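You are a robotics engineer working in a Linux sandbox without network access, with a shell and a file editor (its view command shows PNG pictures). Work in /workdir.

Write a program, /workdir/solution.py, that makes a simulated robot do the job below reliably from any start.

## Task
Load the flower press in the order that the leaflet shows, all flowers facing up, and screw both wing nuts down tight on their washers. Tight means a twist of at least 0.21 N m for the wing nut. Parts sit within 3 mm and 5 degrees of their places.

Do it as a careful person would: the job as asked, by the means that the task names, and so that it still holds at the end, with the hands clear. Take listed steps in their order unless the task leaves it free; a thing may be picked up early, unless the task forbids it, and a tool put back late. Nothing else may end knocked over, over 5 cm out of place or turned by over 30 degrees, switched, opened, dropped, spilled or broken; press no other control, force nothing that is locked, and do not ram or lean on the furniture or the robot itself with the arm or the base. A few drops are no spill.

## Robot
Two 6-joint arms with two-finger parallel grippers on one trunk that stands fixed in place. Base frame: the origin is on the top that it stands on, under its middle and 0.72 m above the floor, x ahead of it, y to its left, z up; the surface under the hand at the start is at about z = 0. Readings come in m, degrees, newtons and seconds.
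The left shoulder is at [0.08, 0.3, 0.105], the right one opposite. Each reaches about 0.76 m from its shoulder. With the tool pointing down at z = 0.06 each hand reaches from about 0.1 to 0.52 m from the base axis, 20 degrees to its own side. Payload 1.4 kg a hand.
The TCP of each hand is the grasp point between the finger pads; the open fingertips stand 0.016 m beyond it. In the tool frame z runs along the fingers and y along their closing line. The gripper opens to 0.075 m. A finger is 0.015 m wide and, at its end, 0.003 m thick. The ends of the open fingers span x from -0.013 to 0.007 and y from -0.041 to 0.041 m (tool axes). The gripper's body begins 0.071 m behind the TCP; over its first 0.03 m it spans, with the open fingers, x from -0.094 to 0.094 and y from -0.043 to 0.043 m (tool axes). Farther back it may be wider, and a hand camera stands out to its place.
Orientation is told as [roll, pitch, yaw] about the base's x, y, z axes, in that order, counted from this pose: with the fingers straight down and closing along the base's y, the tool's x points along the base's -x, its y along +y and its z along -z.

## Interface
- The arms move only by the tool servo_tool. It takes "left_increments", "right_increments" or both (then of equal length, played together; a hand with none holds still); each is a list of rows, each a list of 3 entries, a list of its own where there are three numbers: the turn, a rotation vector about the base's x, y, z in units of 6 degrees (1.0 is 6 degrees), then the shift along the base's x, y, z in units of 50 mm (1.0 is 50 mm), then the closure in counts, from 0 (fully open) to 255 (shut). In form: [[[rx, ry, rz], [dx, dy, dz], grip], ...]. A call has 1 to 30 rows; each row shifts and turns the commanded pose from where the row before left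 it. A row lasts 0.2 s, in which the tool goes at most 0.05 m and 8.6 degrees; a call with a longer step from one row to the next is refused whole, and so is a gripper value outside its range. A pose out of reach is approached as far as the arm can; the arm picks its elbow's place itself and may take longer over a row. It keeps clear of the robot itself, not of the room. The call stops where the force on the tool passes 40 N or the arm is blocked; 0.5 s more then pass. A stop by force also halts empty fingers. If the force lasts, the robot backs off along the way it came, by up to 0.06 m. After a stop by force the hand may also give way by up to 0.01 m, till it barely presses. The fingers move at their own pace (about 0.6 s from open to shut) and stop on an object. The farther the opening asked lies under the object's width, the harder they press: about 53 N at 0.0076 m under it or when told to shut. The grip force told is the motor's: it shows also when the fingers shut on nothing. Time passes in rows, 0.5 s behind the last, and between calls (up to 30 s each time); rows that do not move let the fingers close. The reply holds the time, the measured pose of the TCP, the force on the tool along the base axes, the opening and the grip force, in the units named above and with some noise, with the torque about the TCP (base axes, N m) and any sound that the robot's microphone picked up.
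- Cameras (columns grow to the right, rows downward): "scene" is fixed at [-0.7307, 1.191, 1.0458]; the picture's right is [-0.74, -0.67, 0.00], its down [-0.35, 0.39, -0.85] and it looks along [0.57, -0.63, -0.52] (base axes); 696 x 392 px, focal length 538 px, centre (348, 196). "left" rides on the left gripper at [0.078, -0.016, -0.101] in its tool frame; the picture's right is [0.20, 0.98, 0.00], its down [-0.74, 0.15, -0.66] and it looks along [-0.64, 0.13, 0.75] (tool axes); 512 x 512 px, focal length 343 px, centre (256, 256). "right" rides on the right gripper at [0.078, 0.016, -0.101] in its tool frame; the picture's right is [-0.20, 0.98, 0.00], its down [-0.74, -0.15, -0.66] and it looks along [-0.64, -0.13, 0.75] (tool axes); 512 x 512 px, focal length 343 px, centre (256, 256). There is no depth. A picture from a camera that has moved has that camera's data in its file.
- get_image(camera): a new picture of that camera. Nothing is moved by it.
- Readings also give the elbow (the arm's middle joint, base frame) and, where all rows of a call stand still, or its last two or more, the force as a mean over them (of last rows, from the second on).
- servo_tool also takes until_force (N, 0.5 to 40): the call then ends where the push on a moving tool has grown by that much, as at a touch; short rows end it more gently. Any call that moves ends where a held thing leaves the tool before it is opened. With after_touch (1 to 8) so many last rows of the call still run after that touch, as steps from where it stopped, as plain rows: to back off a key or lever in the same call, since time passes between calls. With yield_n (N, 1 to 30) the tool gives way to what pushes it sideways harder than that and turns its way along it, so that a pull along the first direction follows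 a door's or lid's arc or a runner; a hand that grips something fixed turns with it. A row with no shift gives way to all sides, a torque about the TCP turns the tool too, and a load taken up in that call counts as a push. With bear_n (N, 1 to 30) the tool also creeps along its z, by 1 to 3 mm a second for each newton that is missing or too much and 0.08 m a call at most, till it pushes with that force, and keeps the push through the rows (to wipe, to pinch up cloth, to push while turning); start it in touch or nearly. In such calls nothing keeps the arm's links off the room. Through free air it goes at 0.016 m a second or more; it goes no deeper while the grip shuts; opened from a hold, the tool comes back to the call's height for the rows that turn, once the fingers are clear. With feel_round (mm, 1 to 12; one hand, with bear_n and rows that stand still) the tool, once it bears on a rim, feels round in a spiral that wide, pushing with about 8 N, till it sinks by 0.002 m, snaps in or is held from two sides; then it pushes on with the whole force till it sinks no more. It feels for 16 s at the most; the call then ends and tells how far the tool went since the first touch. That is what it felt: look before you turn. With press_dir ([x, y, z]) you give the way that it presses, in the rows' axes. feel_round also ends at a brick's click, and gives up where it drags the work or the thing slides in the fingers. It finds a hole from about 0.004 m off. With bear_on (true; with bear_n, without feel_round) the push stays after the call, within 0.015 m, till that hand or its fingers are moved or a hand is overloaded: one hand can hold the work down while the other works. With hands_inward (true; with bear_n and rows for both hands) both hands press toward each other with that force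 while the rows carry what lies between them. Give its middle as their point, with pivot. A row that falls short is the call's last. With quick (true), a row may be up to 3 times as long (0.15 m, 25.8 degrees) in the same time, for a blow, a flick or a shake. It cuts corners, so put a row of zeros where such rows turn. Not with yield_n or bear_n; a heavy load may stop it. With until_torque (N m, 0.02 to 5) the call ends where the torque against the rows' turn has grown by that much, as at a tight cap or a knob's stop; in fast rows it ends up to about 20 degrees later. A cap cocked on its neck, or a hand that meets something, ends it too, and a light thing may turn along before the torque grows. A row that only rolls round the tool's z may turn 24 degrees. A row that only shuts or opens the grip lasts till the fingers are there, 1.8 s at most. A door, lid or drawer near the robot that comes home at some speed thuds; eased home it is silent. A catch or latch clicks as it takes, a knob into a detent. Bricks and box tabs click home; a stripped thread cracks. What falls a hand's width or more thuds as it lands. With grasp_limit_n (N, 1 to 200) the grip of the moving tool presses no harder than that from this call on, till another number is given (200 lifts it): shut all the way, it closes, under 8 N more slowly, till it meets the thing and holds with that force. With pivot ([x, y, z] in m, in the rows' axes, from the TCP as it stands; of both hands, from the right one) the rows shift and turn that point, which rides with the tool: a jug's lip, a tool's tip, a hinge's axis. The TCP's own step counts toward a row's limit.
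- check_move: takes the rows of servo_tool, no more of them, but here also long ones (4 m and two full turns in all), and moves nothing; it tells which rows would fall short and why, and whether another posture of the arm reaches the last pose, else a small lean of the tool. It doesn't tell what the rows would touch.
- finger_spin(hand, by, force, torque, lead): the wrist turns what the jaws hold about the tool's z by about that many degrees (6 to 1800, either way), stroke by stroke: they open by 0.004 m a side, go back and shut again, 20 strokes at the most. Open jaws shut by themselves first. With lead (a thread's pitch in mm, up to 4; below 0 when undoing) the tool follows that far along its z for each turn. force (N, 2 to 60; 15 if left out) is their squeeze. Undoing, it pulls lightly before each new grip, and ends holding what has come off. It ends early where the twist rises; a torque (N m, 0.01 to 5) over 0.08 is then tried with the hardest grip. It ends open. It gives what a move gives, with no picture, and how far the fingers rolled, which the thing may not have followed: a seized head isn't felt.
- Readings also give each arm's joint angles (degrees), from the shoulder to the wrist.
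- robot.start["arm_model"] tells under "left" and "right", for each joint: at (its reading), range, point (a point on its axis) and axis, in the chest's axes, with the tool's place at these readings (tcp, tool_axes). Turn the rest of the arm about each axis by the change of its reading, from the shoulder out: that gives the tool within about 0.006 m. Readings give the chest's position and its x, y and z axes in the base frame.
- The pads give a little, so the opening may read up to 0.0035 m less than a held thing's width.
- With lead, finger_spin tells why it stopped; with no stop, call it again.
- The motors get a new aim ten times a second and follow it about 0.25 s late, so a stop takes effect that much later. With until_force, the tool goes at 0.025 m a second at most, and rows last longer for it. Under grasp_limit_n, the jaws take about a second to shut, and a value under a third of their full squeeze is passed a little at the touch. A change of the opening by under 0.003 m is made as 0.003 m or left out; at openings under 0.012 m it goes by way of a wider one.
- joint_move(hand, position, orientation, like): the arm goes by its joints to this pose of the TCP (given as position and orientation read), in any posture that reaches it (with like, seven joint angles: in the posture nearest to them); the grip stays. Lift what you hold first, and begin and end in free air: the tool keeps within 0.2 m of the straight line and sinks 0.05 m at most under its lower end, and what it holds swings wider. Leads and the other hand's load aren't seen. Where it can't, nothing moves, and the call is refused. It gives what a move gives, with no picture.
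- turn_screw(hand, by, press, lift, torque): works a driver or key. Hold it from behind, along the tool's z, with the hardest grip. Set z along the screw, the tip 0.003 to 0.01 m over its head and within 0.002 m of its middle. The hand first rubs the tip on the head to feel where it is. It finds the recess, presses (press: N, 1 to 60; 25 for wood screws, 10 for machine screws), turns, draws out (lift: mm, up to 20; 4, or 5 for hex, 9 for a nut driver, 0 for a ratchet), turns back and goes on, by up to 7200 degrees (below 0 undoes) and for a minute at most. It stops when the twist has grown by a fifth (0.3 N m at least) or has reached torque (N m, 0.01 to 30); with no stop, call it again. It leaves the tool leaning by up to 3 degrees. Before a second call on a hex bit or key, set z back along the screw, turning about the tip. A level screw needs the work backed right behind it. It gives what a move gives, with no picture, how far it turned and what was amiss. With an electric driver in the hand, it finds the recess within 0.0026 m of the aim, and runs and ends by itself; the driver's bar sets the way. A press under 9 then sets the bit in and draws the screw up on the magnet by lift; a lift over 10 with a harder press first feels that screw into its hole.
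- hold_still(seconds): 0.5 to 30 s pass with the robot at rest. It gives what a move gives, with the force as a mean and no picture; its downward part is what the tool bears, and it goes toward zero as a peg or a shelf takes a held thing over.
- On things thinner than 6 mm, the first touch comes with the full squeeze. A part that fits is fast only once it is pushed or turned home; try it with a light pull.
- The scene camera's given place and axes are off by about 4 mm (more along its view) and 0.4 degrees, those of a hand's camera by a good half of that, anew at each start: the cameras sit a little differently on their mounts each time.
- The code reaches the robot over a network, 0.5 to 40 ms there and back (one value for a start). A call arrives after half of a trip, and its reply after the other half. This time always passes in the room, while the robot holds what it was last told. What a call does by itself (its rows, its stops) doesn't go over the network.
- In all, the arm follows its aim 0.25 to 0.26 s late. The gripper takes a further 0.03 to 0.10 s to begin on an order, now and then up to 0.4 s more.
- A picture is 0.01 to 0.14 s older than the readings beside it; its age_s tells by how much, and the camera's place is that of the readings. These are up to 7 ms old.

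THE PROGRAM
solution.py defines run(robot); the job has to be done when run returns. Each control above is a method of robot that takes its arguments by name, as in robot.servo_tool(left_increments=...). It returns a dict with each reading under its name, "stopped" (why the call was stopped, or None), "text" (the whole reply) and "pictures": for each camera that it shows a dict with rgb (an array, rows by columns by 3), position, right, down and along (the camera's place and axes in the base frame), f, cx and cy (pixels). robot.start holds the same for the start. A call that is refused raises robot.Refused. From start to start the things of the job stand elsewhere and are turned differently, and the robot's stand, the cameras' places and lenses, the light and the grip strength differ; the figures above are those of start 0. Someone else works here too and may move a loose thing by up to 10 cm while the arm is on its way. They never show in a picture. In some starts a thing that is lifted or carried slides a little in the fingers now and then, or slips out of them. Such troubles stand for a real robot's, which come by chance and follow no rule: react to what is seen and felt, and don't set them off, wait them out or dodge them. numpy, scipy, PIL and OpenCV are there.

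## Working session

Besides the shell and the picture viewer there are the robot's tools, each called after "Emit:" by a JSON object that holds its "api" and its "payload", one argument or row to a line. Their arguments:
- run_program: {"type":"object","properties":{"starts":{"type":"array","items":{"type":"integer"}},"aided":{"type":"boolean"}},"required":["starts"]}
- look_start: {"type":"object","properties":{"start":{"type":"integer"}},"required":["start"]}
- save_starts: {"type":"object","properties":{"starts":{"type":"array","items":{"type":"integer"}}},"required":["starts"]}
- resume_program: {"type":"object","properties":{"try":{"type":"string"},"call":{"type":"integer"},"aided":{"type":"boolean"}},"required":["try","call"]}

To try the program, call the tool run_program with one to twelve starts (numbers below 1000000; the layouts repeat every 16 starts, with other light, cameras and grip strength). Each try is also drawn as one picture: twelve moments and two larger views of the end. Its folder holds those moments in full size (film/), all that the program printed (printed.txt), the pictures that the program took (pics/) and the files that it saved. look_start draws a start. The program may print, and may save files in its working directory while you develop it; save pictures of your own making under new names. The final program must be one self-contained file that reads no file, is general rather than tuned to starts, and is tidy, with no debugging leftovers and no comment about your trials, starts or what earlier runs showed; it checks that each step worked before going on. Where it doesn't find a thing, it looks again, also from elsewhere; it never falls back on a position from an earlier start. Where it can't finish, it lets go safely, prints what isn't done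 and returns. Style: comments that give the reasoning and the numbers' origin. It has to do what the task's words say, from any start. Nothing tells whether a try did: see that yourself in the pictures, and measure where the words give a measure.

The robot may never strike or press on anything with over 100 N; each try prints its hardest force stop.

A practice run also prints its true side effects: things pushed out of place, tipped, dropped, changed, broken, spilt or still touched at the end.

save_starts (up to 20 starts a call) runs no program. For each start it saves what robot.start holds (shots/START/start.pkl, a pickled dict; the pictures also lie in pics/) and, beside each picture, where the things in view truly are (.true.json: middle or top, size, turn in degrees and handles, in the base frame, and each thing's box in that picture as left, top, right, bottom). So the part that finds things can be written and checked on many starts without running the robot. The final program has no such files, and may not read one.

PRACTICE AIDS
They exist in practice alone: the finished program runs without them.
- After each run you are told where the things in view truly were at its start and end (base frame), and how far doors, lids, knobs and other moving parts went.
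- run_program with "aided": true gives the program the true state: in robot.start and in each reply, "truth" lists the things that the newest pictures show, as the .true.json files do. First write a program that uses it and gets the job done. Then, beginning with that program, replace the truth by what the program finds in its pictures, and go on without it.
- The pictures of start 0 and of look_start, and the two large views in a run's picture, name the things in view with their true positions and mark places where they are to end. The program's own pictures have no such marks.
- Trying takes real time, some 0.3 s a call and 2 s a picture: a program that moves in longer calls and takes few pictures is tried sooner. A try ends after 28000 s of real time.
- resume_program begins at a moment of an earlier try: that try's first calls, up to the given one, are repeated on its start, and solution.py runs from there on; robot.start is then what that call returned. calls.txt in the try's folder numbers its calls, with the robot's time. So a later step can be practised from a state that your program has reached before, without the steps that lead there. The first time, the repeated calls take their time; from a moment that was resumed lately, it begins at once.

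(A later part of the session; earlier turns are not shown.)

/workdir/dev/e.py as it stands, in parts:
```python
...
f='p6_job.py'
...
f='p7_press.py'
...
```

Emit:
{"api": "run_program", "payload": {
  "starts": [224,225,226,227,228,229,230,231,232,233,234,235]
}}

```text
start 224: the program ran to its end; ended at 1351 s after 989 calls; force stops 0; side effects: none; picture: runs/062_start224/film.png
truly, at the start (base frame, m): corrugated card pad middle [0.275, 0.195, 0.017], turned 0.0 degrees; flower blotter middle [0.275, -0.177, 0.016], turned 0.0 degrees; corrugated card pad middle [0.275, 0.277, 0.017], turned 0.0 degrees; flower blotter middle [0.275, -0.259, 0.016], turned 0.0 degrees; corrugated card pad middle [0.275, 0.359, 0.017], turned 0.0 degrees; flower blotter middle [0.275, -0.095, 0.016], turned 0.0 degrees; corrugated card pad middle [0.275, 0.441, 0.017], turned 0.0 degrees; flower press lid middle [0.275, -0.34, 0.02], turned 0.0 degrees; wing nut middle [0.088, 0.023, 0.005], turned 50.0 degrees; wing nut middle [0.066, 0.117, 0.005], turned -18.0 degrees; flower press base middle [0.275, 0.05, 0.033], turned -90.0 degrees; project board middle [0.275, 0.05, 0.008], turned -90.0 degrees; leaflet middle [0.502, -0.057, 0.273], turned -91.0 degrees; filled resin mould middle [0.7, 0.33, 0.146], turned 90.0 degrees; yellow t-shirt middle [0.14, 0.64, 0.032], its own corners (two of the hem, then the upper outer ends) [[0.144, 0.561, 0.001], [0.141, 0.633, 0.001], [0.244, 0.679, 0.001], [0.065, 0.579, 0.001]], the middle of its top edge [0.165, 0.734, 0.002], 21% lying open; dish of teal paint middle [0.71, 0.44, 0.148], turned 90.0 degrees
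truly, at the end (base frame, m): corrugated card pad middle [0.274, 0.051, 0.02], turned -90.0 degrees; flower blotter middle [0.274, 0.05, 0.023], turned -90.0 degrees; corrugated card pad middle [0.276, 0.05, 0.026], turned -90.0 degrees; flower blotter middle [0.275, 0.051, 0.029], turned -90.0 degrees; corrugated card pad middle [0.275, 0.051, 0.032], turned -90.0 degrees; flower blotter middle [0.275, 0.05, 0.035], turned -90.0 degrees; corrugated card pad middle [0.274, 0.05, 0.038], turned -90.0 degrees; flower press lid middle [0.275, 0.05, 0.045], turned -90.0 degrees; washer middle [0.276, 0.133, 0.05], turned -100.0 degrees; washer middle [0.274, -0.034, 0.05], turned -90.0 degrees; wing nut middle [0.275, -0.033, 0.06], turned -166.0 degrees; wing nut middle [0.275, 0.133, 0.06], turned 112.0 degrees; yellow t-shirt middle [0.14, 0.64, 0.032], its own corners (two of the hem, then the upper outer ends) [[0.144, 0.561, 0.001], [0.141, 0.633, 0.001], [0.244, 0.679, 0.001], [0.065, 0.579, 0.001]], the middle of its top edge [0.165, 0.734, 0.002], 21% lying open; flower press base middle [0.275, 0.05, 0.033], turned -90.0 degrees; project board middle [0.275, 0.05, 0.008], turned -90.0 degrees
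Trying again: the yellow blotter has slipped out of the right hand.
The press is loaded as the leaflet shows, and both wing nuts are tight.

start 225: the program ran to its end; ended at 1280 s after 916 calls; force stops 0; side effects: none; picture: runs/062_start225/film.png
truly, at the start (base frame, m): corrugated card pad middle [0.275, 0.195, 0.017], turned 0.0 degrees; flower blotter middle [0.275, -0.177, 0.016], turned 0.0 degrees; corrugated card pad middle [0.275, 0.277, 0.017], turned 0.0 degrees; flower blotter middle [0.275, -0.259, 0.016], turned 0.0 degrees; corrugated card pad middle [0.275, 0.359, 0.017], turned 0.0 degrees; flower blotter middle [0.275, -0.095, 0.016], turned 0.0 degrees; corrugated card pad middle [0.275, 0.441, 0.017], turned 0.0 degrees; flower press lid middle [0.275, -0.34, 0.02], turned 0.0 degrees; wing nut middle [0.072, 0.054, 0.005], turned 112.0 degrees; wing nut middle [0.099, 0.158, 0.005], turned 146.0 degrees; flower press base middle [0.275, 0.05, 0.033], turned -90.0 degrees; project board middle [0.275, 0.05, 0.008], turned -90.0 degrees; leaflet middle [0.502, 0.042, 0.273], turned -88.0 degrees; project board middle [0.085, 0.338, -0.156], turned -90.0 degrees; filled resin mould middle [0.7, 0.33, 0.146], turned 90.0 degrees; yellow t-shirt middle [0.14, 0.64, 0.032], its own corners (two of the hem, then the upper outer ends) [[0.144, 0.561, 0.001], [0.141, 0.633, 0.001], [0.244, 0.679, 0.001], [0.065, 0.579, 0.001]], the middle of its top edge [0.165, 0.734, 0.002], 21% lying open
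truly, at the end (base frame, m): corrugated card pad middle [0.276, 0.05, 0.02], turned -90.0 degrees; flower blotter middle [0.276, 0.05, 0.023], turned -90.0 degrees; corrugated card pad middle [0.275, 0.05, 0.026], turned -91.0 degrees; flower blotter middle [0.275, 0.05, 0.029], turned -91.0 degrees; corrugated card pad middle [0.274, 0.05, 0.032], turned -90.0 degrees; flower blotter middle [0.274, 0.05, 0.035], turned -90.0 degrees; corrugated card pad middle [0.275, 0.049, 0.038], turned -90.0 degrees; flower press lid middle [0.275, 0.049, 0.045], turned -91.0 degrees; washer middle [0.275, 0.133, 0.05], turned -89.0 degrees; wing nut middle [0.275, -0.033, 0.06], turned -168.0 degrees; wing nut middle [0.276, 0.133, 0.06], turned 97.0 degrees; yellow t-shirt middle [0.14, 0.64, 0.032], its own corners (two of the hem, then the upper outer ends) [[0.144, 0.561, 0.001], [0.141, 0.633, 0.001], [0.244, 0.679, 0.001], [0.065, 0.579, 0.001]], the middle of its top edge [0.165, 0.734, 0.002], 21% lying open; project board middle [0.085, 0.338, -0.156], turned -90.0 degrees; leaflet middle [0.037, -0.403, -0.187], turned -90.0 degrees
The press is loaded as the leaflet shows, and both wing nuts are tight.

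start 226: the program ran to its end; ended at 1276 s after 916 calls; force stops 0; side effects: none; picture: runs/062_start226/film.png
truly, at the start (base frame, m): corrugated card pad middle [0.275, 0.195, 0.017], turned 0.0 degrees; flower blotter middle [0.275, -0.177, 0.016], turned 0.0 degrees; corrugated card pad middle [0.275, 0.277, 0.017], turned 0.0 degrees; flower blotter middle [0.275, -0.259, 0.016], turned 0.0 degrees; corrugated card pad middle [0.275, 0.359, 0.017], turned 0.0 degrees; flower blotter middle [0.275, -0.095, 0.016], turned 0.0 degrees; corrugated card pad middle [0.275, 0.441, 0.017], turned 0.0 degrees; flower press lid middle [0.275, -0.34, 0.02], turned 0.0 degrees; wing nut middle [0.187, 0.066, 0.011], turned -117.0 degrees; flower press base middle [0.275, 0.05, 0.033], turned -90.0 degrees; project board middle [0.275, 0.05, 0.008], turned -90.0 degrees; leaflet middle [0.528, 0.05, 0.273], turned -83.0 degrees; project board middle [0.085, 0.338, -0.156], turned -90.0 degrees; filled resin mould middle [0.7, 0.33, 0.146], turned 90.0 degrees; yellow t-shirt middle [0.14, 0.64, 0.032], its own corners (two of the hem, then the upper outer ends) [[0.144, 0.561, 0.001], [0.141, 0.633, 0.001], [0.244, 0.679, 0.001], [0.065, 0.579, 0.001]], the middle of its top edge [0.165, 0.734, 0.002], 21% lying open; round gift tag middle [0.715, -0.332, 0.154], turned 90.0 degrees
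truly, at the end (base frame, m): corrugated card pad middle [0.276, 0.049, 0.02], turned -90.0 degrees; flower blotter middle [0.276, 0.05, 0.023], turned -90.0 degrees; corrugated card pad middle [0.275, 0.05, 0.026], turned -90.0 degrees; flower blotter middle [0.275, 0.05, 0.029], turned -90.0 degrees; corrugated card pad middle [0.276, 0.049, 0.032], turned -90.0 degrees; flower blotter middle [0.276, 0.051, 0.035], turned -90.0 degrees; corrugated card pad middle [0.275, 0.049, 0.038], turned -90.0 degrees; flower press lid middle [0.275, 0.05, 0.045], turned -90.0 degrees; washer middle [0.276, 0.132, 0.051], turned -91.0 degrees; wing nut middle [0.276, 0.133, 0.06], turned 138.0 degrees; yellow t-shirt middle [0.14, 0.64, 0.032], its own corners (two of the hem, then the upper outer ends) [[0.144, 0.561, 0.001], [0.141, 0.633, 0.001], [0.244, 0.679, 0.001], [0.065, 0.579, 0.001]], the middle of its top edge [0.165, 0.734, 0.002], 21% lying open; project board middle [0.085, 0.338, -0.156], turned -90.0 degrees; leaflet middle [0.037, -0.403, -0.187], turned -90.0 degrees; flower press base middle [0.275, 0.05, 0.033], turned -90.0 degrees; project board middle [0.275, 0.05, 0.008], turned -90.0 degrees
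Trying again: the pad has slipped out of the left hand.
The press is loaded as the leaflet shows, and both wing nuts are tight.

start 227: the program ran to its end; ended at 1333 s after 949 calls; force stops 0; side effects: none; picture: runs/062_start227/film.png
truly, at the start (base frame, m): corrugated card pad middle [0.275, 0.195, 0.017], turned 0.0 degrees; flower blotter middle [0.275, -0.177, 0.016], turned 0.0 degrees; corrugated card pad middle [0.275, 0.277, 0.017], turned 0.0 degrees; flower blotter middle [0.275, -0.259, 0.016], turned 0.0 degrees; corrugated card pad middle [0.275, 0.359, 0.017], turned 0.0 degrees; flower blotter middle [0.275, -0.095, 0.016], turned 0.0 degrees; corrugated card pad middle [0.275, 0.441, 0.017], turned 0.0 degrees; flower press lid middle [0.275, -0.34, 0.02], turned 0.0 degrees; washer middle [0.19, 0.025, 0.017], turned -90.0 degrees; washer middle [0.19, -0.025, 0.017], turned -90.0 degrees; wing nut middle [0.157, 0.127, 0.01], turned -28.0 degrees; wing nut middle [0.067, 0.118, 0.005], turned -119.0 degrees; flower press base middle [0.275, 0.05, 0.033], turned -90.0 degrees; project board middle [0.275, 0.05, 0.008], turned -90.0 degrees; leaflet middle [0.529, 0.102, 0.273], turned -96.0 degrees; yellow t-shirt middle [0.14, 0.64, 0.032], its own corners (two of the hem, then the upper outer ends) [[0.144, 0.561, 0.001], [0.141, 0.633, 0.001], [0.244, 0.679, 0.001], [0.065, 0.579, 0.001]], the middle of its top edge [0.165, 0.734, 0.002], 21% lying open
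truly, at the end (base frame, m): corrugated card pad middle [0.275, 0.049, 0.02], turned -91.0 degrees; flower blotter middle [0.275, 0.05, 0.023], turned -91.0 degrees; corrugated card pad middle [0.274, 0.049, 0.026], turned -91.0 degrees; flower blotter middle [0.274, 0.049, 0.029], turned -91.0 degrees; corrugated card pad middle [0.275, 0.049, 0.032], turned -91.0 degrees; corrugated card pad middle [0.274, 0.05, 0.038], turned -91.0 degrees; flower press lid middle [0.274, 0.05, 0.045], turned -90.0 degrees; washer middle [0.276, 0.132, 0.05], turned -90.0 degrees; wing nut middle [0.275, -0.033, 0.06], turned 180.0 degrees; wing nut middle [0.276, 0.133, 0.06], turned 132.0 degrees; yellow t-shirt middle [0.14, 0.64, 0.032], its own corners (two of the hem, then the upper outer ends) [[0.144, 0.561, 0.001], [0.141, 0.633, 0.001], [0.244, 0.679, 0.001], [0.065, 0.579, 0.001]], the middle of its top edge [0.165, 0.734, 0.002], 21% lying open; flower press base middle [0.275, 0.05, 0.033], turned -90.0 degrees; project board middle [0.275, 0.05, 0.008], turned -90.0 degrees
The press is loaded as the leaflet shows, and both wing nuts are tight.

start 228: the program ran to its end; ended at 1465 s after 1020 calls; force stops 0; side effects: none; picture: runs/062_start228/film.png
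truly, at the start (base frame, m): corrugated card pad middle [0.275, 0.195, 0.017], turned 0.0 degrees; flower blotter middle [0.275, -0.177, 0.016], turned 0.0 degrees; corrugated card pad middle [0.275, 0.277, 0.017], turned 0.0 degrees; flower blotter middle [0.275, -0.259, 0.016], turned 0.0 degrees; corrugated card pad middle [0.275, 0.359, 0.017], turned 0.0 degrees; flower blotter middle [0.275, -0.095, 0.016], turned 0.0 degrees; corrugated card pad middle [0.275, 0.441, 0.017], turned 0.0 degrees; flower press lid middle [0.275, -0.34, 0.02], turned 0.0 degrees; washer middle [0.19, -0.025, 0.017], turned -90.0 degrees; wing nut middle [0.14, 0.143, 0.005], turned -67.0 degrees; wing nut middle [0.149, 0.058, 0.008], turned -102.0 degrees; flower press base middle [0.275, 0.05, 0.033], turned -90.0 degrees; project board middle [0.275, 0.05, 0.008], turned -90.0 degrees; leaflet middle [0.518, 0.123, 0.273], turned -89.0 degrees; yellow t-shirt middle [0.14, 0.64, 0.032], its own corners (two of the hem, then the upper outer ends) [[0.144, 0.561, 0.001], [0.141, 0.633, 0.001], [0.244, 0.679, 0.001], [0.065, 0.579, 0.001]], the middle of its top edge [0.165, 0.734, 0.002], 21% lying open; gift tag rack middle [0.715, -0.26, 0.147], turned 90.0 degrees
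truly, at the end (base frame, m): corrugated card pad middle [0.275, 0.05, 0.02], turned -91.0 degrees; flower blotter middle [0.275, 0.05, 0.023], turned -91.0 degrees; corrugated card pad middle [0.275, 0.05, 0.026], turned -90.0 degrees; flower blotter middle [0.275, 0.05, 0.029], turned -90.0 degrees; corrugated card pad middle [0.275, 0.051, 0.032], turned -90.0 degrees; flower blotter middle [0.275, 0.051, 0.035], turned -90.0 degrees; corrugated card pad middle [0.275, 0.05, 0.038], turned -91.0 degrees; flower press lid middle [0.274, 0.05, 0.045], turned -90.0 degrees; washer middle [0.276, 0.133, 0.05], turned -88.0 degrees; washer middle [0.275, -0.033, 0.05], turned -92.0 degrees; wing nut middle [0.275, 0.133, 0.06], turned 120.0 degrees; wing nut middle [0.275, -0.033, 0.06], turned -175.0 degrees; yellow t-shirt middle [0.14, 0.64, 0.032], its own corners (two of the hem, then the upper outer ends) [[0.144, 0.561, 0.001], [0.141, 0.633, 0.001], [0.244, 0.679, 0.001], [0.065, 0.579, 0.001]], the middle of its top edge [0.165, 0.734, 0.002], 21% lying open; flower press base middle [0.275, 0.05, 0.033], turned -90.0 degrees; project board middle [0.275, 0.05, 0.008], turned -90.0 degrees; leaflet middle [0.518, 0.123, 0.273], turned -89.0 degrees
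Trying again: the pink blotter is not where it was seen.
The press is loaded as the leaflet shows, and both wing nuts are tight.

start 229: the program ran to its end; ended at 1374 s after 991 calls; force stops 0; side effects: none; picture: runs/062_start229/film.png
truly, at the start (base frame, m): corrugated card pad middle [0.275, 0.195, 0.017], turned 0.0 degrees; flower blotter middle [0.275, -0.177, 0.016], turned 0.0 degrees; corrugated card pad middle [0.275, 0.277, 0.017], turned 0.0 degrees; flower blotter middle [0.275, -0.259, 0.016], turned 0.0 degrees; corrugated card pad middle [0.275, 0.359, 0.017], turned 0.0 degrees; flower blotter middle [0.275, -0.095, 0.016], turned 0.0 degrees; corrugated card pad middle [0.275, 0.441, 0.017], turned 0.0 degrees; flower press lid middle [0.275, -0.34, 0.02], turned 0.0 degrees; wing nut middle [0.096, 0.089, 0.005], turned 111.0 degrees; wing nut middle [0.114, 0.153, 0.005], turned -105.0 degrees; flower press base middle [0.275, 0.05, 0.033], turned -90.0 degrees; project board middle [0.275, 0.05, 0.008], turned -90.0 degrees; leaflet middle [0.524, 0.063, 0.273], turned -90.0 degrees; filled resin mould middle [0.7, 0.33, 0.146], turned 90.0 degrees; yellow t-shirt middle [0.14, 0.64, 0.032], its own corners (two of the hem, then the upper outer ends) [[0.144, 0.561, 0.001], [0.141, 0.633, 0.001], [0.244, 0.679, 0.001], [0.065, 0.579, 0.001]], the middle of its top edge [0.165, 0.734, 0.002], 21% lying open; gift tag rack middle [0.715, -0.26, 0.147], turned 90.0 degrees
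truly, at the end (base frame, m): corrugated card pad middle [0.275, 0.049, 0.02], turned -90.0 degrees; flower blotter middle [0.275, 0.049, 0.023], turned -90.0 degrees; corrugated card pad middle [0.275, 0.05, 0.026], turned -90.0 degrees; flower blotter middle [0.274, 0.049, 0.029], turned -90.0 degrees; corrugated card pad middle [0.274, 0.049, 0.032], turned -90.0 degrees; flower blotter middle [0.274, 0.049, 0.035], turned -90.0 degrees; corrugated card pad middle [0.275, 0.05, 0.038], turned -91.0 degrees; flower press lid middle [0.276, 0.049, 0.045], turned -90.0 degrees; washer middle [0.275, 0.133, 0.05], turned -89.0 degrees; wing nut middle [0.275, -0.033, 0.06], turned -167.0 degrees; wing nut middle [0.276, 0.133, 0.06], turned -48.0 degrees; yellow t-shirt middle [0.14, 0.64, 0.032], its own corners (two of the hem, then the upper outer ends) [[0.144, 0.561, 0.001], [0.141, 0.633, 0.001], [0.244, 0.679, 0.001], [0.065, 0.579, 0.001]], the middle of its top edge [0.165, 0.734, 0.002], 21% lying open; leaflet middle [0.037, -0.403, -0.187], turned -90.0 degrees; flower press base middle [0.275, 0.05, 0.033], turned -90.0 degrees; project board middle [0.275, 0.05, 0.008], turned -90.0 degrees
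Trying again: the wing nut has slipped out of the left hand.
The press is loaded as the leaflet shows, and both wing nuts are tight.

start 230: the program ran to its end; ended at 1313 s after 923 calls; force stops 0; side effects: none; picture: runs/062_start230/film.png
truly, at the start (base frame, m): corrugated card pad middle [0.275, 0.195, 0.017], turned 0.0 degrees; flower blotter middle [0.275, -0.177, 0.016], turned 0.0 degrees; corrugated card pad middle [0.275, 0.277, 0.017], turned 0.0 degrees; flower blotter middle [0.275, -0.259, 0.016], turned 0.0 degrees; corrugated card pad middle [0.275, 0.359, 0.017], turned 0.0 degrees; flower blotter middle [0.275, -0.095, 0.016], turned 0.0 degrees; corrugated card pad middle [0.275, 0.441, 0.017], turned 0.0 degrees; flower press lid middle [0.275, -0.34, 0.02], turned 0.0 degrees; washer middle [0.19, 0.025, 0.017], turned -90.0 degrees; washer middle [0.19, -0.025, 0.017], turned -90.0 degrees; wing nut middle [0.21, 0.119, 0.011], turned 34.0 degrees; wing nut middle [0.097, -0.013, 0.005], turned -6.0 degrees; flower press base middle [0.275, 0.05, 0.033], turned -90.0 degrees; project board middle [0.275, 0.05, 0.008], turned -90.0 degrees; leaflet middle [0.516, 0.024, 0.273], turned -94.0 degrees; project board middle [0.085, 0.338, -0.156], turned -90.0 degrees
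truly, at the end (base frame, m): corrugated card pad middle [0.276, 0.049, 0.02], turned -90.0 degrees; flower blotter middle [0.276, 0.049, 0.023], turned -90.0 degrees; corrugated card pad middle [0.276, 0.049, 0.026], turned -90.0 degrees; flower blotter middle [0.276, 0.05, 0.029], turned -90.0 degrees; corrugated card pad middle [0.276, 0.05, 0.032], turned -90.0 degrees; flower blotter middle [0.276, 0.05, 0.035], turned -90.0 degrees; corrugated card pad middle [0.276, 0.05, 0.038], turned -90.0 degrees; flower press lid middle [0.276, 0.05, 0.045], turned -90.0 degrees; washer middle [0.275, 0.133, 0.05], turned -84.0 degrees; washer middle [0.275, -0.034, 0.05], turned -93.0 degrees; wing nut middle [0.276, 0.133, 0.06], turned 99.0 degrees; wing nut middle [0.275, -0.033, 0.06], turned 179.0 degrees; yellow t-shirt middle [0.14, 0.64, 0.032], its own corners (two of the hem, then the upper outer ends) [[0.144, 0.561, 0.001], [0.141, 0.633, 0.001], [0.244, 0.679, 0.001], [0.065, 0.579, 0.001]], the middle of its top edge [0.165, 0.734, 0.002], 21% lying open; project board middle [0.085, 0.338, -0.156], turned -90.0 degrees; flower press base middle [0.275, 0.05, 0.033], turned -90.0 degrees; project board middle [0.275, 0.05, 0.008], turned -90.0 degrees
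The press is loaded as the leaflet shows, and both wing nuts are tight.

start 231: the program ran to its end; ended at 1464 s after 1051 calls; force stops 0; side effects: none; picture: runs/062_start231/film.png
truly, at the start (base frame, m): corrugated card pad middle [0.275, 0.195, 0.017], turned 0.0 degrees; flower blotter middle [0.275, -0.177, 0.016], turned 0.0 degrees; corrugated card pad middle [0.275, 0.277, 0.017], turned 0.0 degrees; flower blotter middle [0.275, -0.259, 0.016], turned 0.0 degrees; corrugated card pad middle [0.275, 0.359, 0.017], turned 0.0 degrees; flower blotter middle [0.275, -0.095, 0.016], turned 0.0 degrees; corrugated card pad middle [0.275, 0.441, 0.017], turned 0.0 degrees; flower press lid middle [0.275, -0.34, 0.02], turned 0.0 degrees; wing nut middle [0.216, 0.135, 0.011], turned -102.0 degrees; wing nut middle [0.121, -0.071, 0.005], turned 115.0 degrees; flower press base middle [0.275, 0.05, 0.033], turned -90.0 degrees; project board middle [0.275, 0.05, 0.008], turned -90.0 degrees; leaflet middle [0.509, 0.02, 0.273], turned -94.0 degrees; yellow t-shirt middle [0.14, 0.64, 0.032], its own corners (two of the hem, then the upper outer ends) [[0.144, 0.561, 0.001], [0.141, 0.633, 0.001], [0.244, 0.679, 0.001], [0.065, 0.579, 0.001]], the middle of its top edge [0.165, 0.734, 0.002], 21% lying open; gift tag rack middle [0.715, -0.26, 0.147], turned 90.0 degrees; round gift tag middle [0.715, -0.332, 0.154], turned 90.0 degrees
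truly, at the end (base frame, m): corrugated card pad middle [0.275, 0.05, 0.02], turned -90.0 degrees; flower blotter middle [0.275, 0.05, 0.023], turned -91.0 degrees; corrugated card pad middle [0.275, 0.05, 0.026], turned -91.0 degrees; flower blotter middle [0.275, 0.05, 0.029], turned -91.0 degrees; corrugated card pad middle [0.275, 0.05, 0.032], turned -91.0 degrees; corrugated card pad middle [0.274, 0.05, 0.038], turned -90.0 degrees; flower press lid middle [0.275, 0.05, 0.045], turned -90.0 degrees; washer middle [0.276, 0.132, 0.05], turned -92.0 degrees; wing nut middle [0.275, 0.133, 0.06], turned 127.0 degrees; yellow t-shirt middle [0.14, 0.64, 0.032], its own corners (two of the hem, then the upper outer ends) [[0.144, 0.561, 0.001], [0.141, 0.633, 0.001], [0.244, 0.679, 0.001], [0.065, 0.579, 0.001]], the middle of its top edge [0.165, 0.734, 0.002], 21% lying open
The press is loaded as the leaflet shows, and both wing nuts are tight.

start 232: the program ran to its end; ended at 1291 s after 907 calls; force stops 0; side effects: none; picture: runs/062_start232/film.png
truly, at the start (base frame, m): corrugated card pad middle [0.275, 0.195, 0.017], turned 0.0 degrees; flower blotter middle [0.275, -0.177, 0.016], turned 0.0 degrees; corrugated card pad middle [0.275, 0.277, 0.017], turned 0.0 degrees; flower blotter middle [0.275, -0.259, 0.016], turned 0.0 degrees; corrugated card pad middle [0.275, 0.359, 0.017], turned 0.0 degrees; flower blotter middle [0.275, -0.095, 0.016], turned 0.0 degrees; corrugated card pad middle [0.275, 0.441, 0.017], turned 0.0 degrees; flower press lid middle [0.275, -0.34, 0.02], turned 0.0 degrees; washer middle [0.19, 0.025, 0.017], turned -90.0 degrees; washer middle [0.19, -0.025, 0.017], turned -90.0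 degrees; wing nut middle [0.117, -0.044, 0.005], turned 38.0 degrees; wing nut middle [0.079, 0.08, 0.005], turned 93.0 degrees; flower press base middle [0.275, 0.05, 0.033], turned -90.0 degrees; project board middle [0.275, 0.05, 0.008], turned -90.0 degrees; leaflet middle [0.513, 0.103, 0.273], turned -90.0 degrees; yellow t-shirt middle [0.14, 0.64, 0.032], its own corners (two of the hem, then the upper outer ends) [[0.144, 0.561, 0.001], [0.141, 0.633, 0.001], [0.244, 0.679, 0.001], [0.065, 0.579, 0.001]], the middle of its top edge [0.165, 0.734, 0.002], 21% lying open
truly, at the end (base frame, m): corrugated card pad middle [0.275, 0.05, 0.02], turned -90.0 degrees; flower blotter middle [0.275, 0.049, 0.023], turned -90.0 degrees; corrugated card pad middle [0.275, 0.05, 0.026], turned -90.0 degrees; flower blotter middle [0.276, 0.049, 0.029], turned -90.0 degrees; corrugated card pad middle [0.275, 0.049, 0.032], turned -90.0 degrees; flower blotter middle [0.275, 0.049, 0.035], turned -90.0 degrees; corrugated card pad middle [0.275, 0.049, 0.038], turned -90.0 degrees; flower press lid middle [0.276, 0.05, 0.045], turned -90.0 degrees; washer middle [0.276, 0.133, 0.05], turned -95.0 degrees; wing nut middle [0.275, -0.033, 0.06], turned -165.0 degrees; wing nut middle [0.276, 0.133, 0.06], turned 124.0 degrees; yellow t-shirt middle [0.14, 0.64, 0.032], its own corners (two of the hem, then the upper outer ends) [[0.144, 0.561, 0.001], [0.141, 0.633, 0.001], [0.244, 0.679, 0.001], [0.065, 0.579, 0.001]], the middle of its top edge [0.165, 0.734, 0.002], 21% lying open; flower press base middle [0.275, 0.05, 0.033], turned -90.0 degrees; project board middle [0.275, 0.05, 0.008], turned -90.0 degrees
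The press is loaded as the leaflet shows, and both wing nuts are tight.

start 233: the program ran to its end; ended at 2169 s after 1543 calls; force stops 0; side effects: none; picture: runs/062_start233/film.png
truly, at the start (base frame, m): corrugated card pad middle [0.275, 0.195, 0.017], turned 0.0 degrees; flower blotter middle [0.275, -0.177, 0.016], turned 0.0 degrees; corrugated card pad middle [0.275, 0.277, 0.017], turned 0.0 degrees; flower blotter middle [0.275, -0.259, 0.016], turned 0.0 degrees; corrugated card pad middle [0.275, 0.359, 0.017], turned 0.0 degrees; flower blotter middle [0.275, -0.095, 0.016], turned 0.0 degrees; corrugated card pad middle [0.275, 0.441, 0.017], turned 0.0 degrees; flower press lid middle [0.275, -0.34, 0.02], turned 0.0 degrees; washer middle [0.19, 0.025, 0.017], turned -90.0 degrees; washer middle [0.19, -0.025, 0.017], turned -90.0 degrees; wing nut middle [0.123, 0.17, 0.005], turned -117.0 degrees; wing nut middle [0.116, -0.067, 0.005], turned -61.0 degrees; flower press base middle [0.275, 0.05, 0.033], turned -90.0 degrees; project board middle [0.275, 0.05, 0.008], turned -90.0 degrees; leaflet middle [0.526, -0.034, 0.273], turned -94.0 degrees; filled resin mould middle [0.7, 0.33, 0.146], turned 90.0 degrees
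truly, at the end (base frame, m): corrugated card pad middle [0.275, 0.051, 0.02], turned -90.0 degrees; flower blotter middle [0.275, 0.051, 0.023], turned -90.0 degrees; corrugated card pad middle [0.275, 0.05, 0.026], turned -90.0 degrees; flower blotter middle [0.275, 0.05, 0.029], turned -90.0 degrees; corrugated card pad middle [0.275, 0.051, 0.032], turned -90.0 degrees; flower blotter middle [0.275, 0.05, 0.035], turned -90.0 degrees; corrugated card pad middle [0.275, 0.05, 0.038], turned -90.0 degrees; flower press lid middle [0.274, 0.051, 0.045], turned -90.0 degrees; washer middle [0.276, 0.133, 0.05], turned -69.0 degrees; wing nut middle [0.276, 0.133, 0.06], turned -48.0 degrees; wing nut middle [0.275, -0.033, 0.06], turned -168.0 degrees; yellow t-shirt middle [0.14, 0.64, 0.032], its own corners (two of the hem, then the upper outer ends) [[0.144, 0.561, 0.001], [0.141, 0.633, 0.001], [0.244, 0.679, 0.001], [0.065, 0.579, 0.001]], the middle of its top edge [0.165, 0.734, 0.002], 21% lying open; leaflet middle [0.037, -0.403, -0.187], turned -90.0 degrees
Trying again: no lid is to be found.
Trying again: no lid is to be found.
Trying again: the wing nut lies with no room for the fingers.
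Trying again: the wing nut does not show where it was believed to be.
The press is loaded as the leaflet shows, and both wing nuts are tight.

start 234: the program ran to its end; ended at 1357 s after 951 calls; force stops 0; side effects: none; picture: runs/062_start234/film.png
truly, at the start (base frame, m): corrugated card pad middle [0.275, 0.195, 0.017], turned 0.0 degrees; flower blotter middle [0.275, -0.177, 0.016], turned 0.0 degrees; corrugated card pad middle [0.275, 0.277, 0.017], turned 0.0 degrees; flower blotter middle [0.275, -0.259, 0.016], turned 0.0 degrees; corrugated card pad middle [0.275, 0.359, 0.017], turned 0.0 degrees; flower blotter middle [0.275, -0.095, 0.016], turned 0.0 degrees; corrugated card pad middle [0.275, 0.441, 0.017], turned 0.0 degrees; flower press lid middle [0.275, -0.34, 0.02], turned 0.0 degrees; washer middle [0.19, 0.025, 0.017], turned -90.0 degrees; washer middle [0.19, -0.025, 0.017], turned -90.0 degrees; wing nut middle [0.07, -0.048, 0.005], turned 121.0 degrees; wing nut middle [0.143, -0.013, 0.006], turned -48.0 degrees; flower press base middle [0.275, 0.05, 0.033], turned -90.0 degrees; project board middle [0.275, 0.05, 0.008], turned -90.0 degrees; leaflet middle [0.534, -0.014, 0.273], turned -94.0 degrees; yellow t-shirt middle [0.14, 0.64, 0.032], its own corners (two of the hem, then the upper outer ends) [[0.144, 0.561, 0.001], [0.141, 0.633, 0.001], [0.244, 0.679, 0.001], [0.065, 0.579, 0.001]], the middle of its top edge [0.165, 0.734, 0.002], 21% lying open
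truly, at the end (base frame, m): corrugated card pad middle [0.274, 0.05, 0.02], turned -90.0 degrees; flower blotter middle [0.274, 0.05, 0.023], turned -90.0 degrees; corrugated card pad middle [0.274, 0.05, 0.026], turned -90.0 degrees; flower blotter middle [0.274, 0.05, 0.029], turned -90.0 degrees; corrugated card pad middle [0.275, 0.05, 0.032], turned -90.0 degrees; corrugated card pad middle [0.274, 0.05, 0.038], turned -90.0 degrees; flower press lid middle [0.275, 0.05, 0.045], turned -91.0 degrees; washer middle [0.276, 0.132, 0.05], turned -93.0 degrees; washer middle [0.274, -0.034, 0.05], turned -92.0 degrees; wing nut middle [0.276, 0.133, 0.06], turned 126.0 degrees; wing nut middle [0.275, -0.033, 0.06], turned -171.0 degrees; yellow t-shirt middle [0.14, 0.64, 0.032], its own corners (two of the hem, then the upper outer ends) [[0.144, 0.561, 0.001], [0.141, 0.633, 0.001], [0.244, 0.679, 0.001], [0.065, 0.579, 0.001]], the middle of its top edge [0.165, 0.734, 0.002], 21% lying open; flower press base middle [0.275, 0.05, 0.033], turned -90.0 degrees; project board middle [0.275, 0.05, 0.008], turned -90.0 degrees
The press is loaded as the leaflet shows, and both wing nuts are tight.

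start 235: the program ran to its end; ended at 405 s after 353 calls; force stops 1, the hardest at 58 N; side effects: none; picture: runs/062_start235/film.png
truly, at the start (base frame, m): corrugated card pad middle [0.275, 0.195, 0.017], turned 0.0 degrees; flower blotter middle [0.275, -0.177, 0.016], turned 0.0 degrees; corrugated card pad middle [0.275, 0.277, 0.017], turned 0.0 degrees; flower blotter middle [0.275, -0.259, 0.016], turned 0.0 degrees; corrugated card pad middle [0.275, 0.359, 0.017], turned 0.0 degrees; flower blotter middle [0.275, -0.095, 0.016], turned 0.0 degrees; corrugated card pad middle [0.275, 0.441, 0.017], turned 0.0 degrees; flower press lid middle [0.275, -0.34, 0.02], turned 0.0 degrees; wing nut middle [0.08, 0.09, 0.005], turned 66.0 degrees; wing nut middle [0.109, -0.058, 0.005], turned 147.0 degrees; flower press base middle [0.275, 0.05, 0.033], turned -90.0 degrees; project board middle [0.275, 0.05, 0.008], turned -90.0 degrees; leaflet middle [0.522, -0.033, 0.273], turned -87.0 degrees; project board middle [0.085, 0.338, -0.156], turned -90.0 degrees; filled resin mould middle [0.7, 0.33, 0.146], turned 90.0 degrees; yellow t-shirt middle [0.14, 0.64, 0.032], its own corners (two of the hem, then the upper outer ends) [[0.144, 0.561, 0.001], [0.141, 0.633, 0.001], [0.244, 0.679, 0.001], [0.065, 0.579, 0.001]], the middle of its top edge [0.165, 0.734, 0.002], 21% lying open
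truly, at the end (base frame, m): corrugated card pad middle [0.276, 0.05, 0.023], turned -89.0 degrees; flower blotter middle [0.277, 0.05, 0.026], turned -89.0 degrees; corrugated card pad middle [0.277, 0.051, 0.029], turned -89.0 degrees; flower blotter middle [0.277, 0.05, 0.032], turned -89.0 degrees; corrugated card pad middle [0.278, 0.049, 0.035], turned -89.0 degrees; flower blotter middle [0.28, 0.075, 0.054], turned -89.0 degrees; corrugated card pad middle [0.275, 0.441, 0.017], turned 0.0 degrees; flower press lid middle [0.275, -0.34, 0.02], turned 0.0 degrees; washer middle [0.19, 0.025, 0.017], turned -90.0 degrees; washer middle [0.19, -0.025, 0.017], turned -90.0 degrees; wing nut middle [0.08, 0.09, 0.005], turned 66.0 degrees; wing nut middle [0.109, -0.058, 0.005], turned 147.0 degrees; yellow t-shirt middle [0.14, 0.64, 0.032], its own corners (two of the hem, then the upper outer ends) [[0.144, 0.561, 0.001], [0.141, 0.633, 0.001], [0.244, 0.679, 0.001], [0.065, 0.579, 0.001]], the middle of its top edge [0.165, 0.734, 0.002], 21% lying open; project board middle [0.085, 0.338, -0.156], turned -90.0 degrees; leaflet middle [0.037, -0.403, -0.187], turned -90.0 degrees; flower press base middle [0.277, 0.05, 0.036], turned -89.0 degrees
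Trying again: the left arm was stopped: stopped in row 3 (left hand): the force on the tool passed its limit at 58 N (the readings are from after the stop); the commanded pose is now the measured one.
Not finished: there is no place for the purple blotter.
Still to be fitted: 1 x pad, 1 x purple blotter, 1 x lid, 2 x washer, 2 x wing nut
```

```bash
cd /workdir/runs/062_start235; ls; ls pics | wc -l; ls pics | tail -12; tail -22 calls.txt | cut -c1-200
```

```text
calls.txt
film
film.png
pics
printed.txt
solution.py
168
344_left.json
344_left.png
346_left.json
346_left.png
361_left.json
361_left.png
364_left.json
364_left.png
366_left.json
366_left.png
381_left.json
381_left.png
332 379.5 s servo_tool
333 380.4 s servo_tool
334 381.3 s servo_tool
335 382.2 s servo_tool
336 383.2 s servo_tool
337 384.1 s servo_tool
338 385.0 s servo_tool
339 385.9 s servo_tool
340 386.8 s servo_tool
341 387.9 s servo_tool
342 388.8 s servo_tool
343 390.1 s servo_tool
344 390.1 s get_image
345 391.2 s servo_tool
346 392.2 s servo_tool
347 393.5 s servo_tool
348 394.6 s servo_tool
349 396.6 s servo_tool
350 398.4 s servo_tool
351 399.4 s servo_tool
352 404.3 s servo_tool
353 405.2 s servo_tool
```

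```bash
cd /workdir/runs/062_start235; ls pics/*.png | sed 's/pics.//' | tail -14 | tr '\n' ' '; grep get_image calls.txt | tail -9 | tr '\n' ';'; python3 - <<'E'
import cv2,glob,numpy as np
fs=sorted(glob.glob('pics/*.png'))[-6:]
ims=[cv2.putText(cv2.resize(cv2.imread(f)[:400],(400,312)),f[5:8],(5,20),0,.7,(0,255,0),2) for f in fs]
cv2.imwrite('/tmp/s.png',np.vstack([np.hstack(ims[:3]),np.hstack(ims[3:])]))
E
```

```text
314_left.png 317_left.png 320_left.png 324_left.png 332_left.png 335_left.png 337_left.png 341_left.png 344_left.png 346_left.png 361_left.png 364_left.png 366_left.png 381_left.png 300 349.2 s get_image;302 350.8 s get_image;306 354.4 s get_image;309 357.7 s get_image;311 359.3 s get_image;325 372.1 s get_image;328 375.4 s get_image;330 377.0 s get_image;344 390.1 s get_image;
```

View /tmp/s.png

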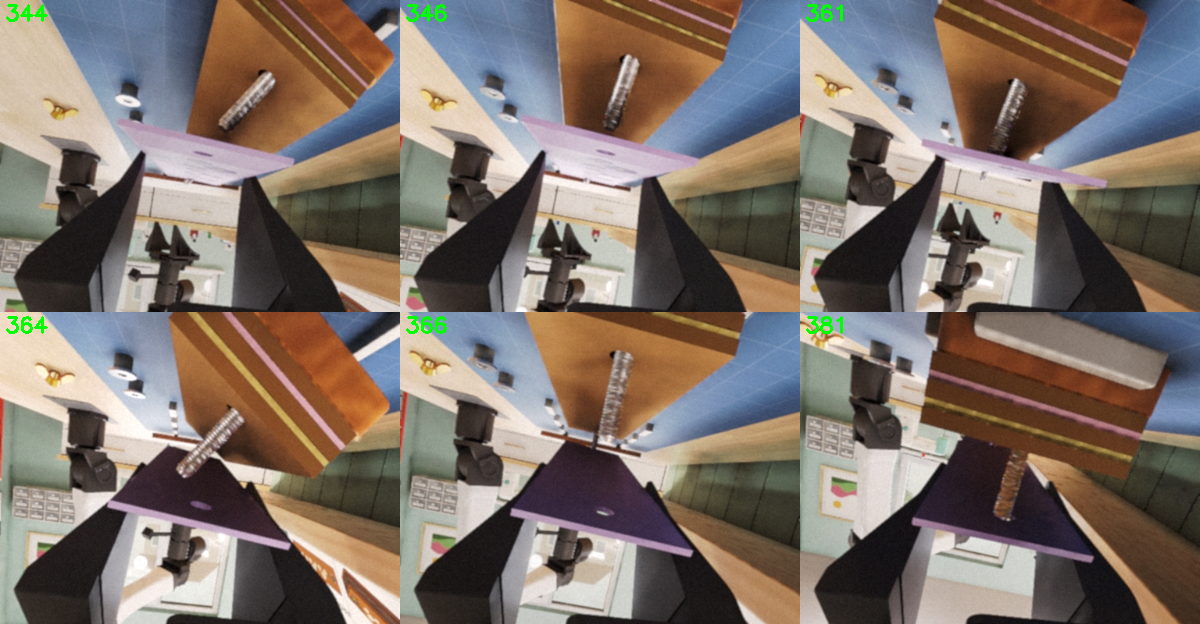

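```bash
cd /workdir; md5sum solution.py final_v4.py; ls runs/062_start235 runs/062_start235/film; ls runs/062_start235/pics | grep png | tail -30; cat runs/062_start235/printed.txt | tail -20
```

```text
bde9772226418d0ab1a490a5bd9f4287  solution.py
bde9772226418d0ab1a490a5bd9f4287  final_v4.py
runs/062_start235:
calls.txt
film
film.png
pics
printed.txt
solution.py

runs/062_start235/film:
00_0s.png
01_18s.png
02_51s.png
03_78s.png
04_102s.png
05_124s.png
06_159s.png
07_189s.png
08_236s.png
09_281s.png
10_346s.png
11_405s.png
234_right.png
238_right.png
249_left.png
256_left.png
263_left.png
266_left.png
271_left.png
275_left.png
282_left.png
286_left.png
289_left.png
291_left.png
296_left.png
301_left.png
303_left.png
309_left.png
314_left.png
317_left.png
320_left.png
324_left.png
332_left.png
335_left.png
337_left.png
341_left.png
344_left.png
346_left.png
361_left.png
364_left.png
366_left.png
381_left.png
Trying again: the left arm was stopped: stopped in row 3 (left hand): the force on the tool passed its limit at 58 N (the readings are from after the stop); the commanded pose is now the measured one.
Not finished: there is no place for the purple blotter.
Still to be fitted: 1 x pad, 1 x purple blotter, 1 x lid, 2 x washer, 2 x wing nut
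```

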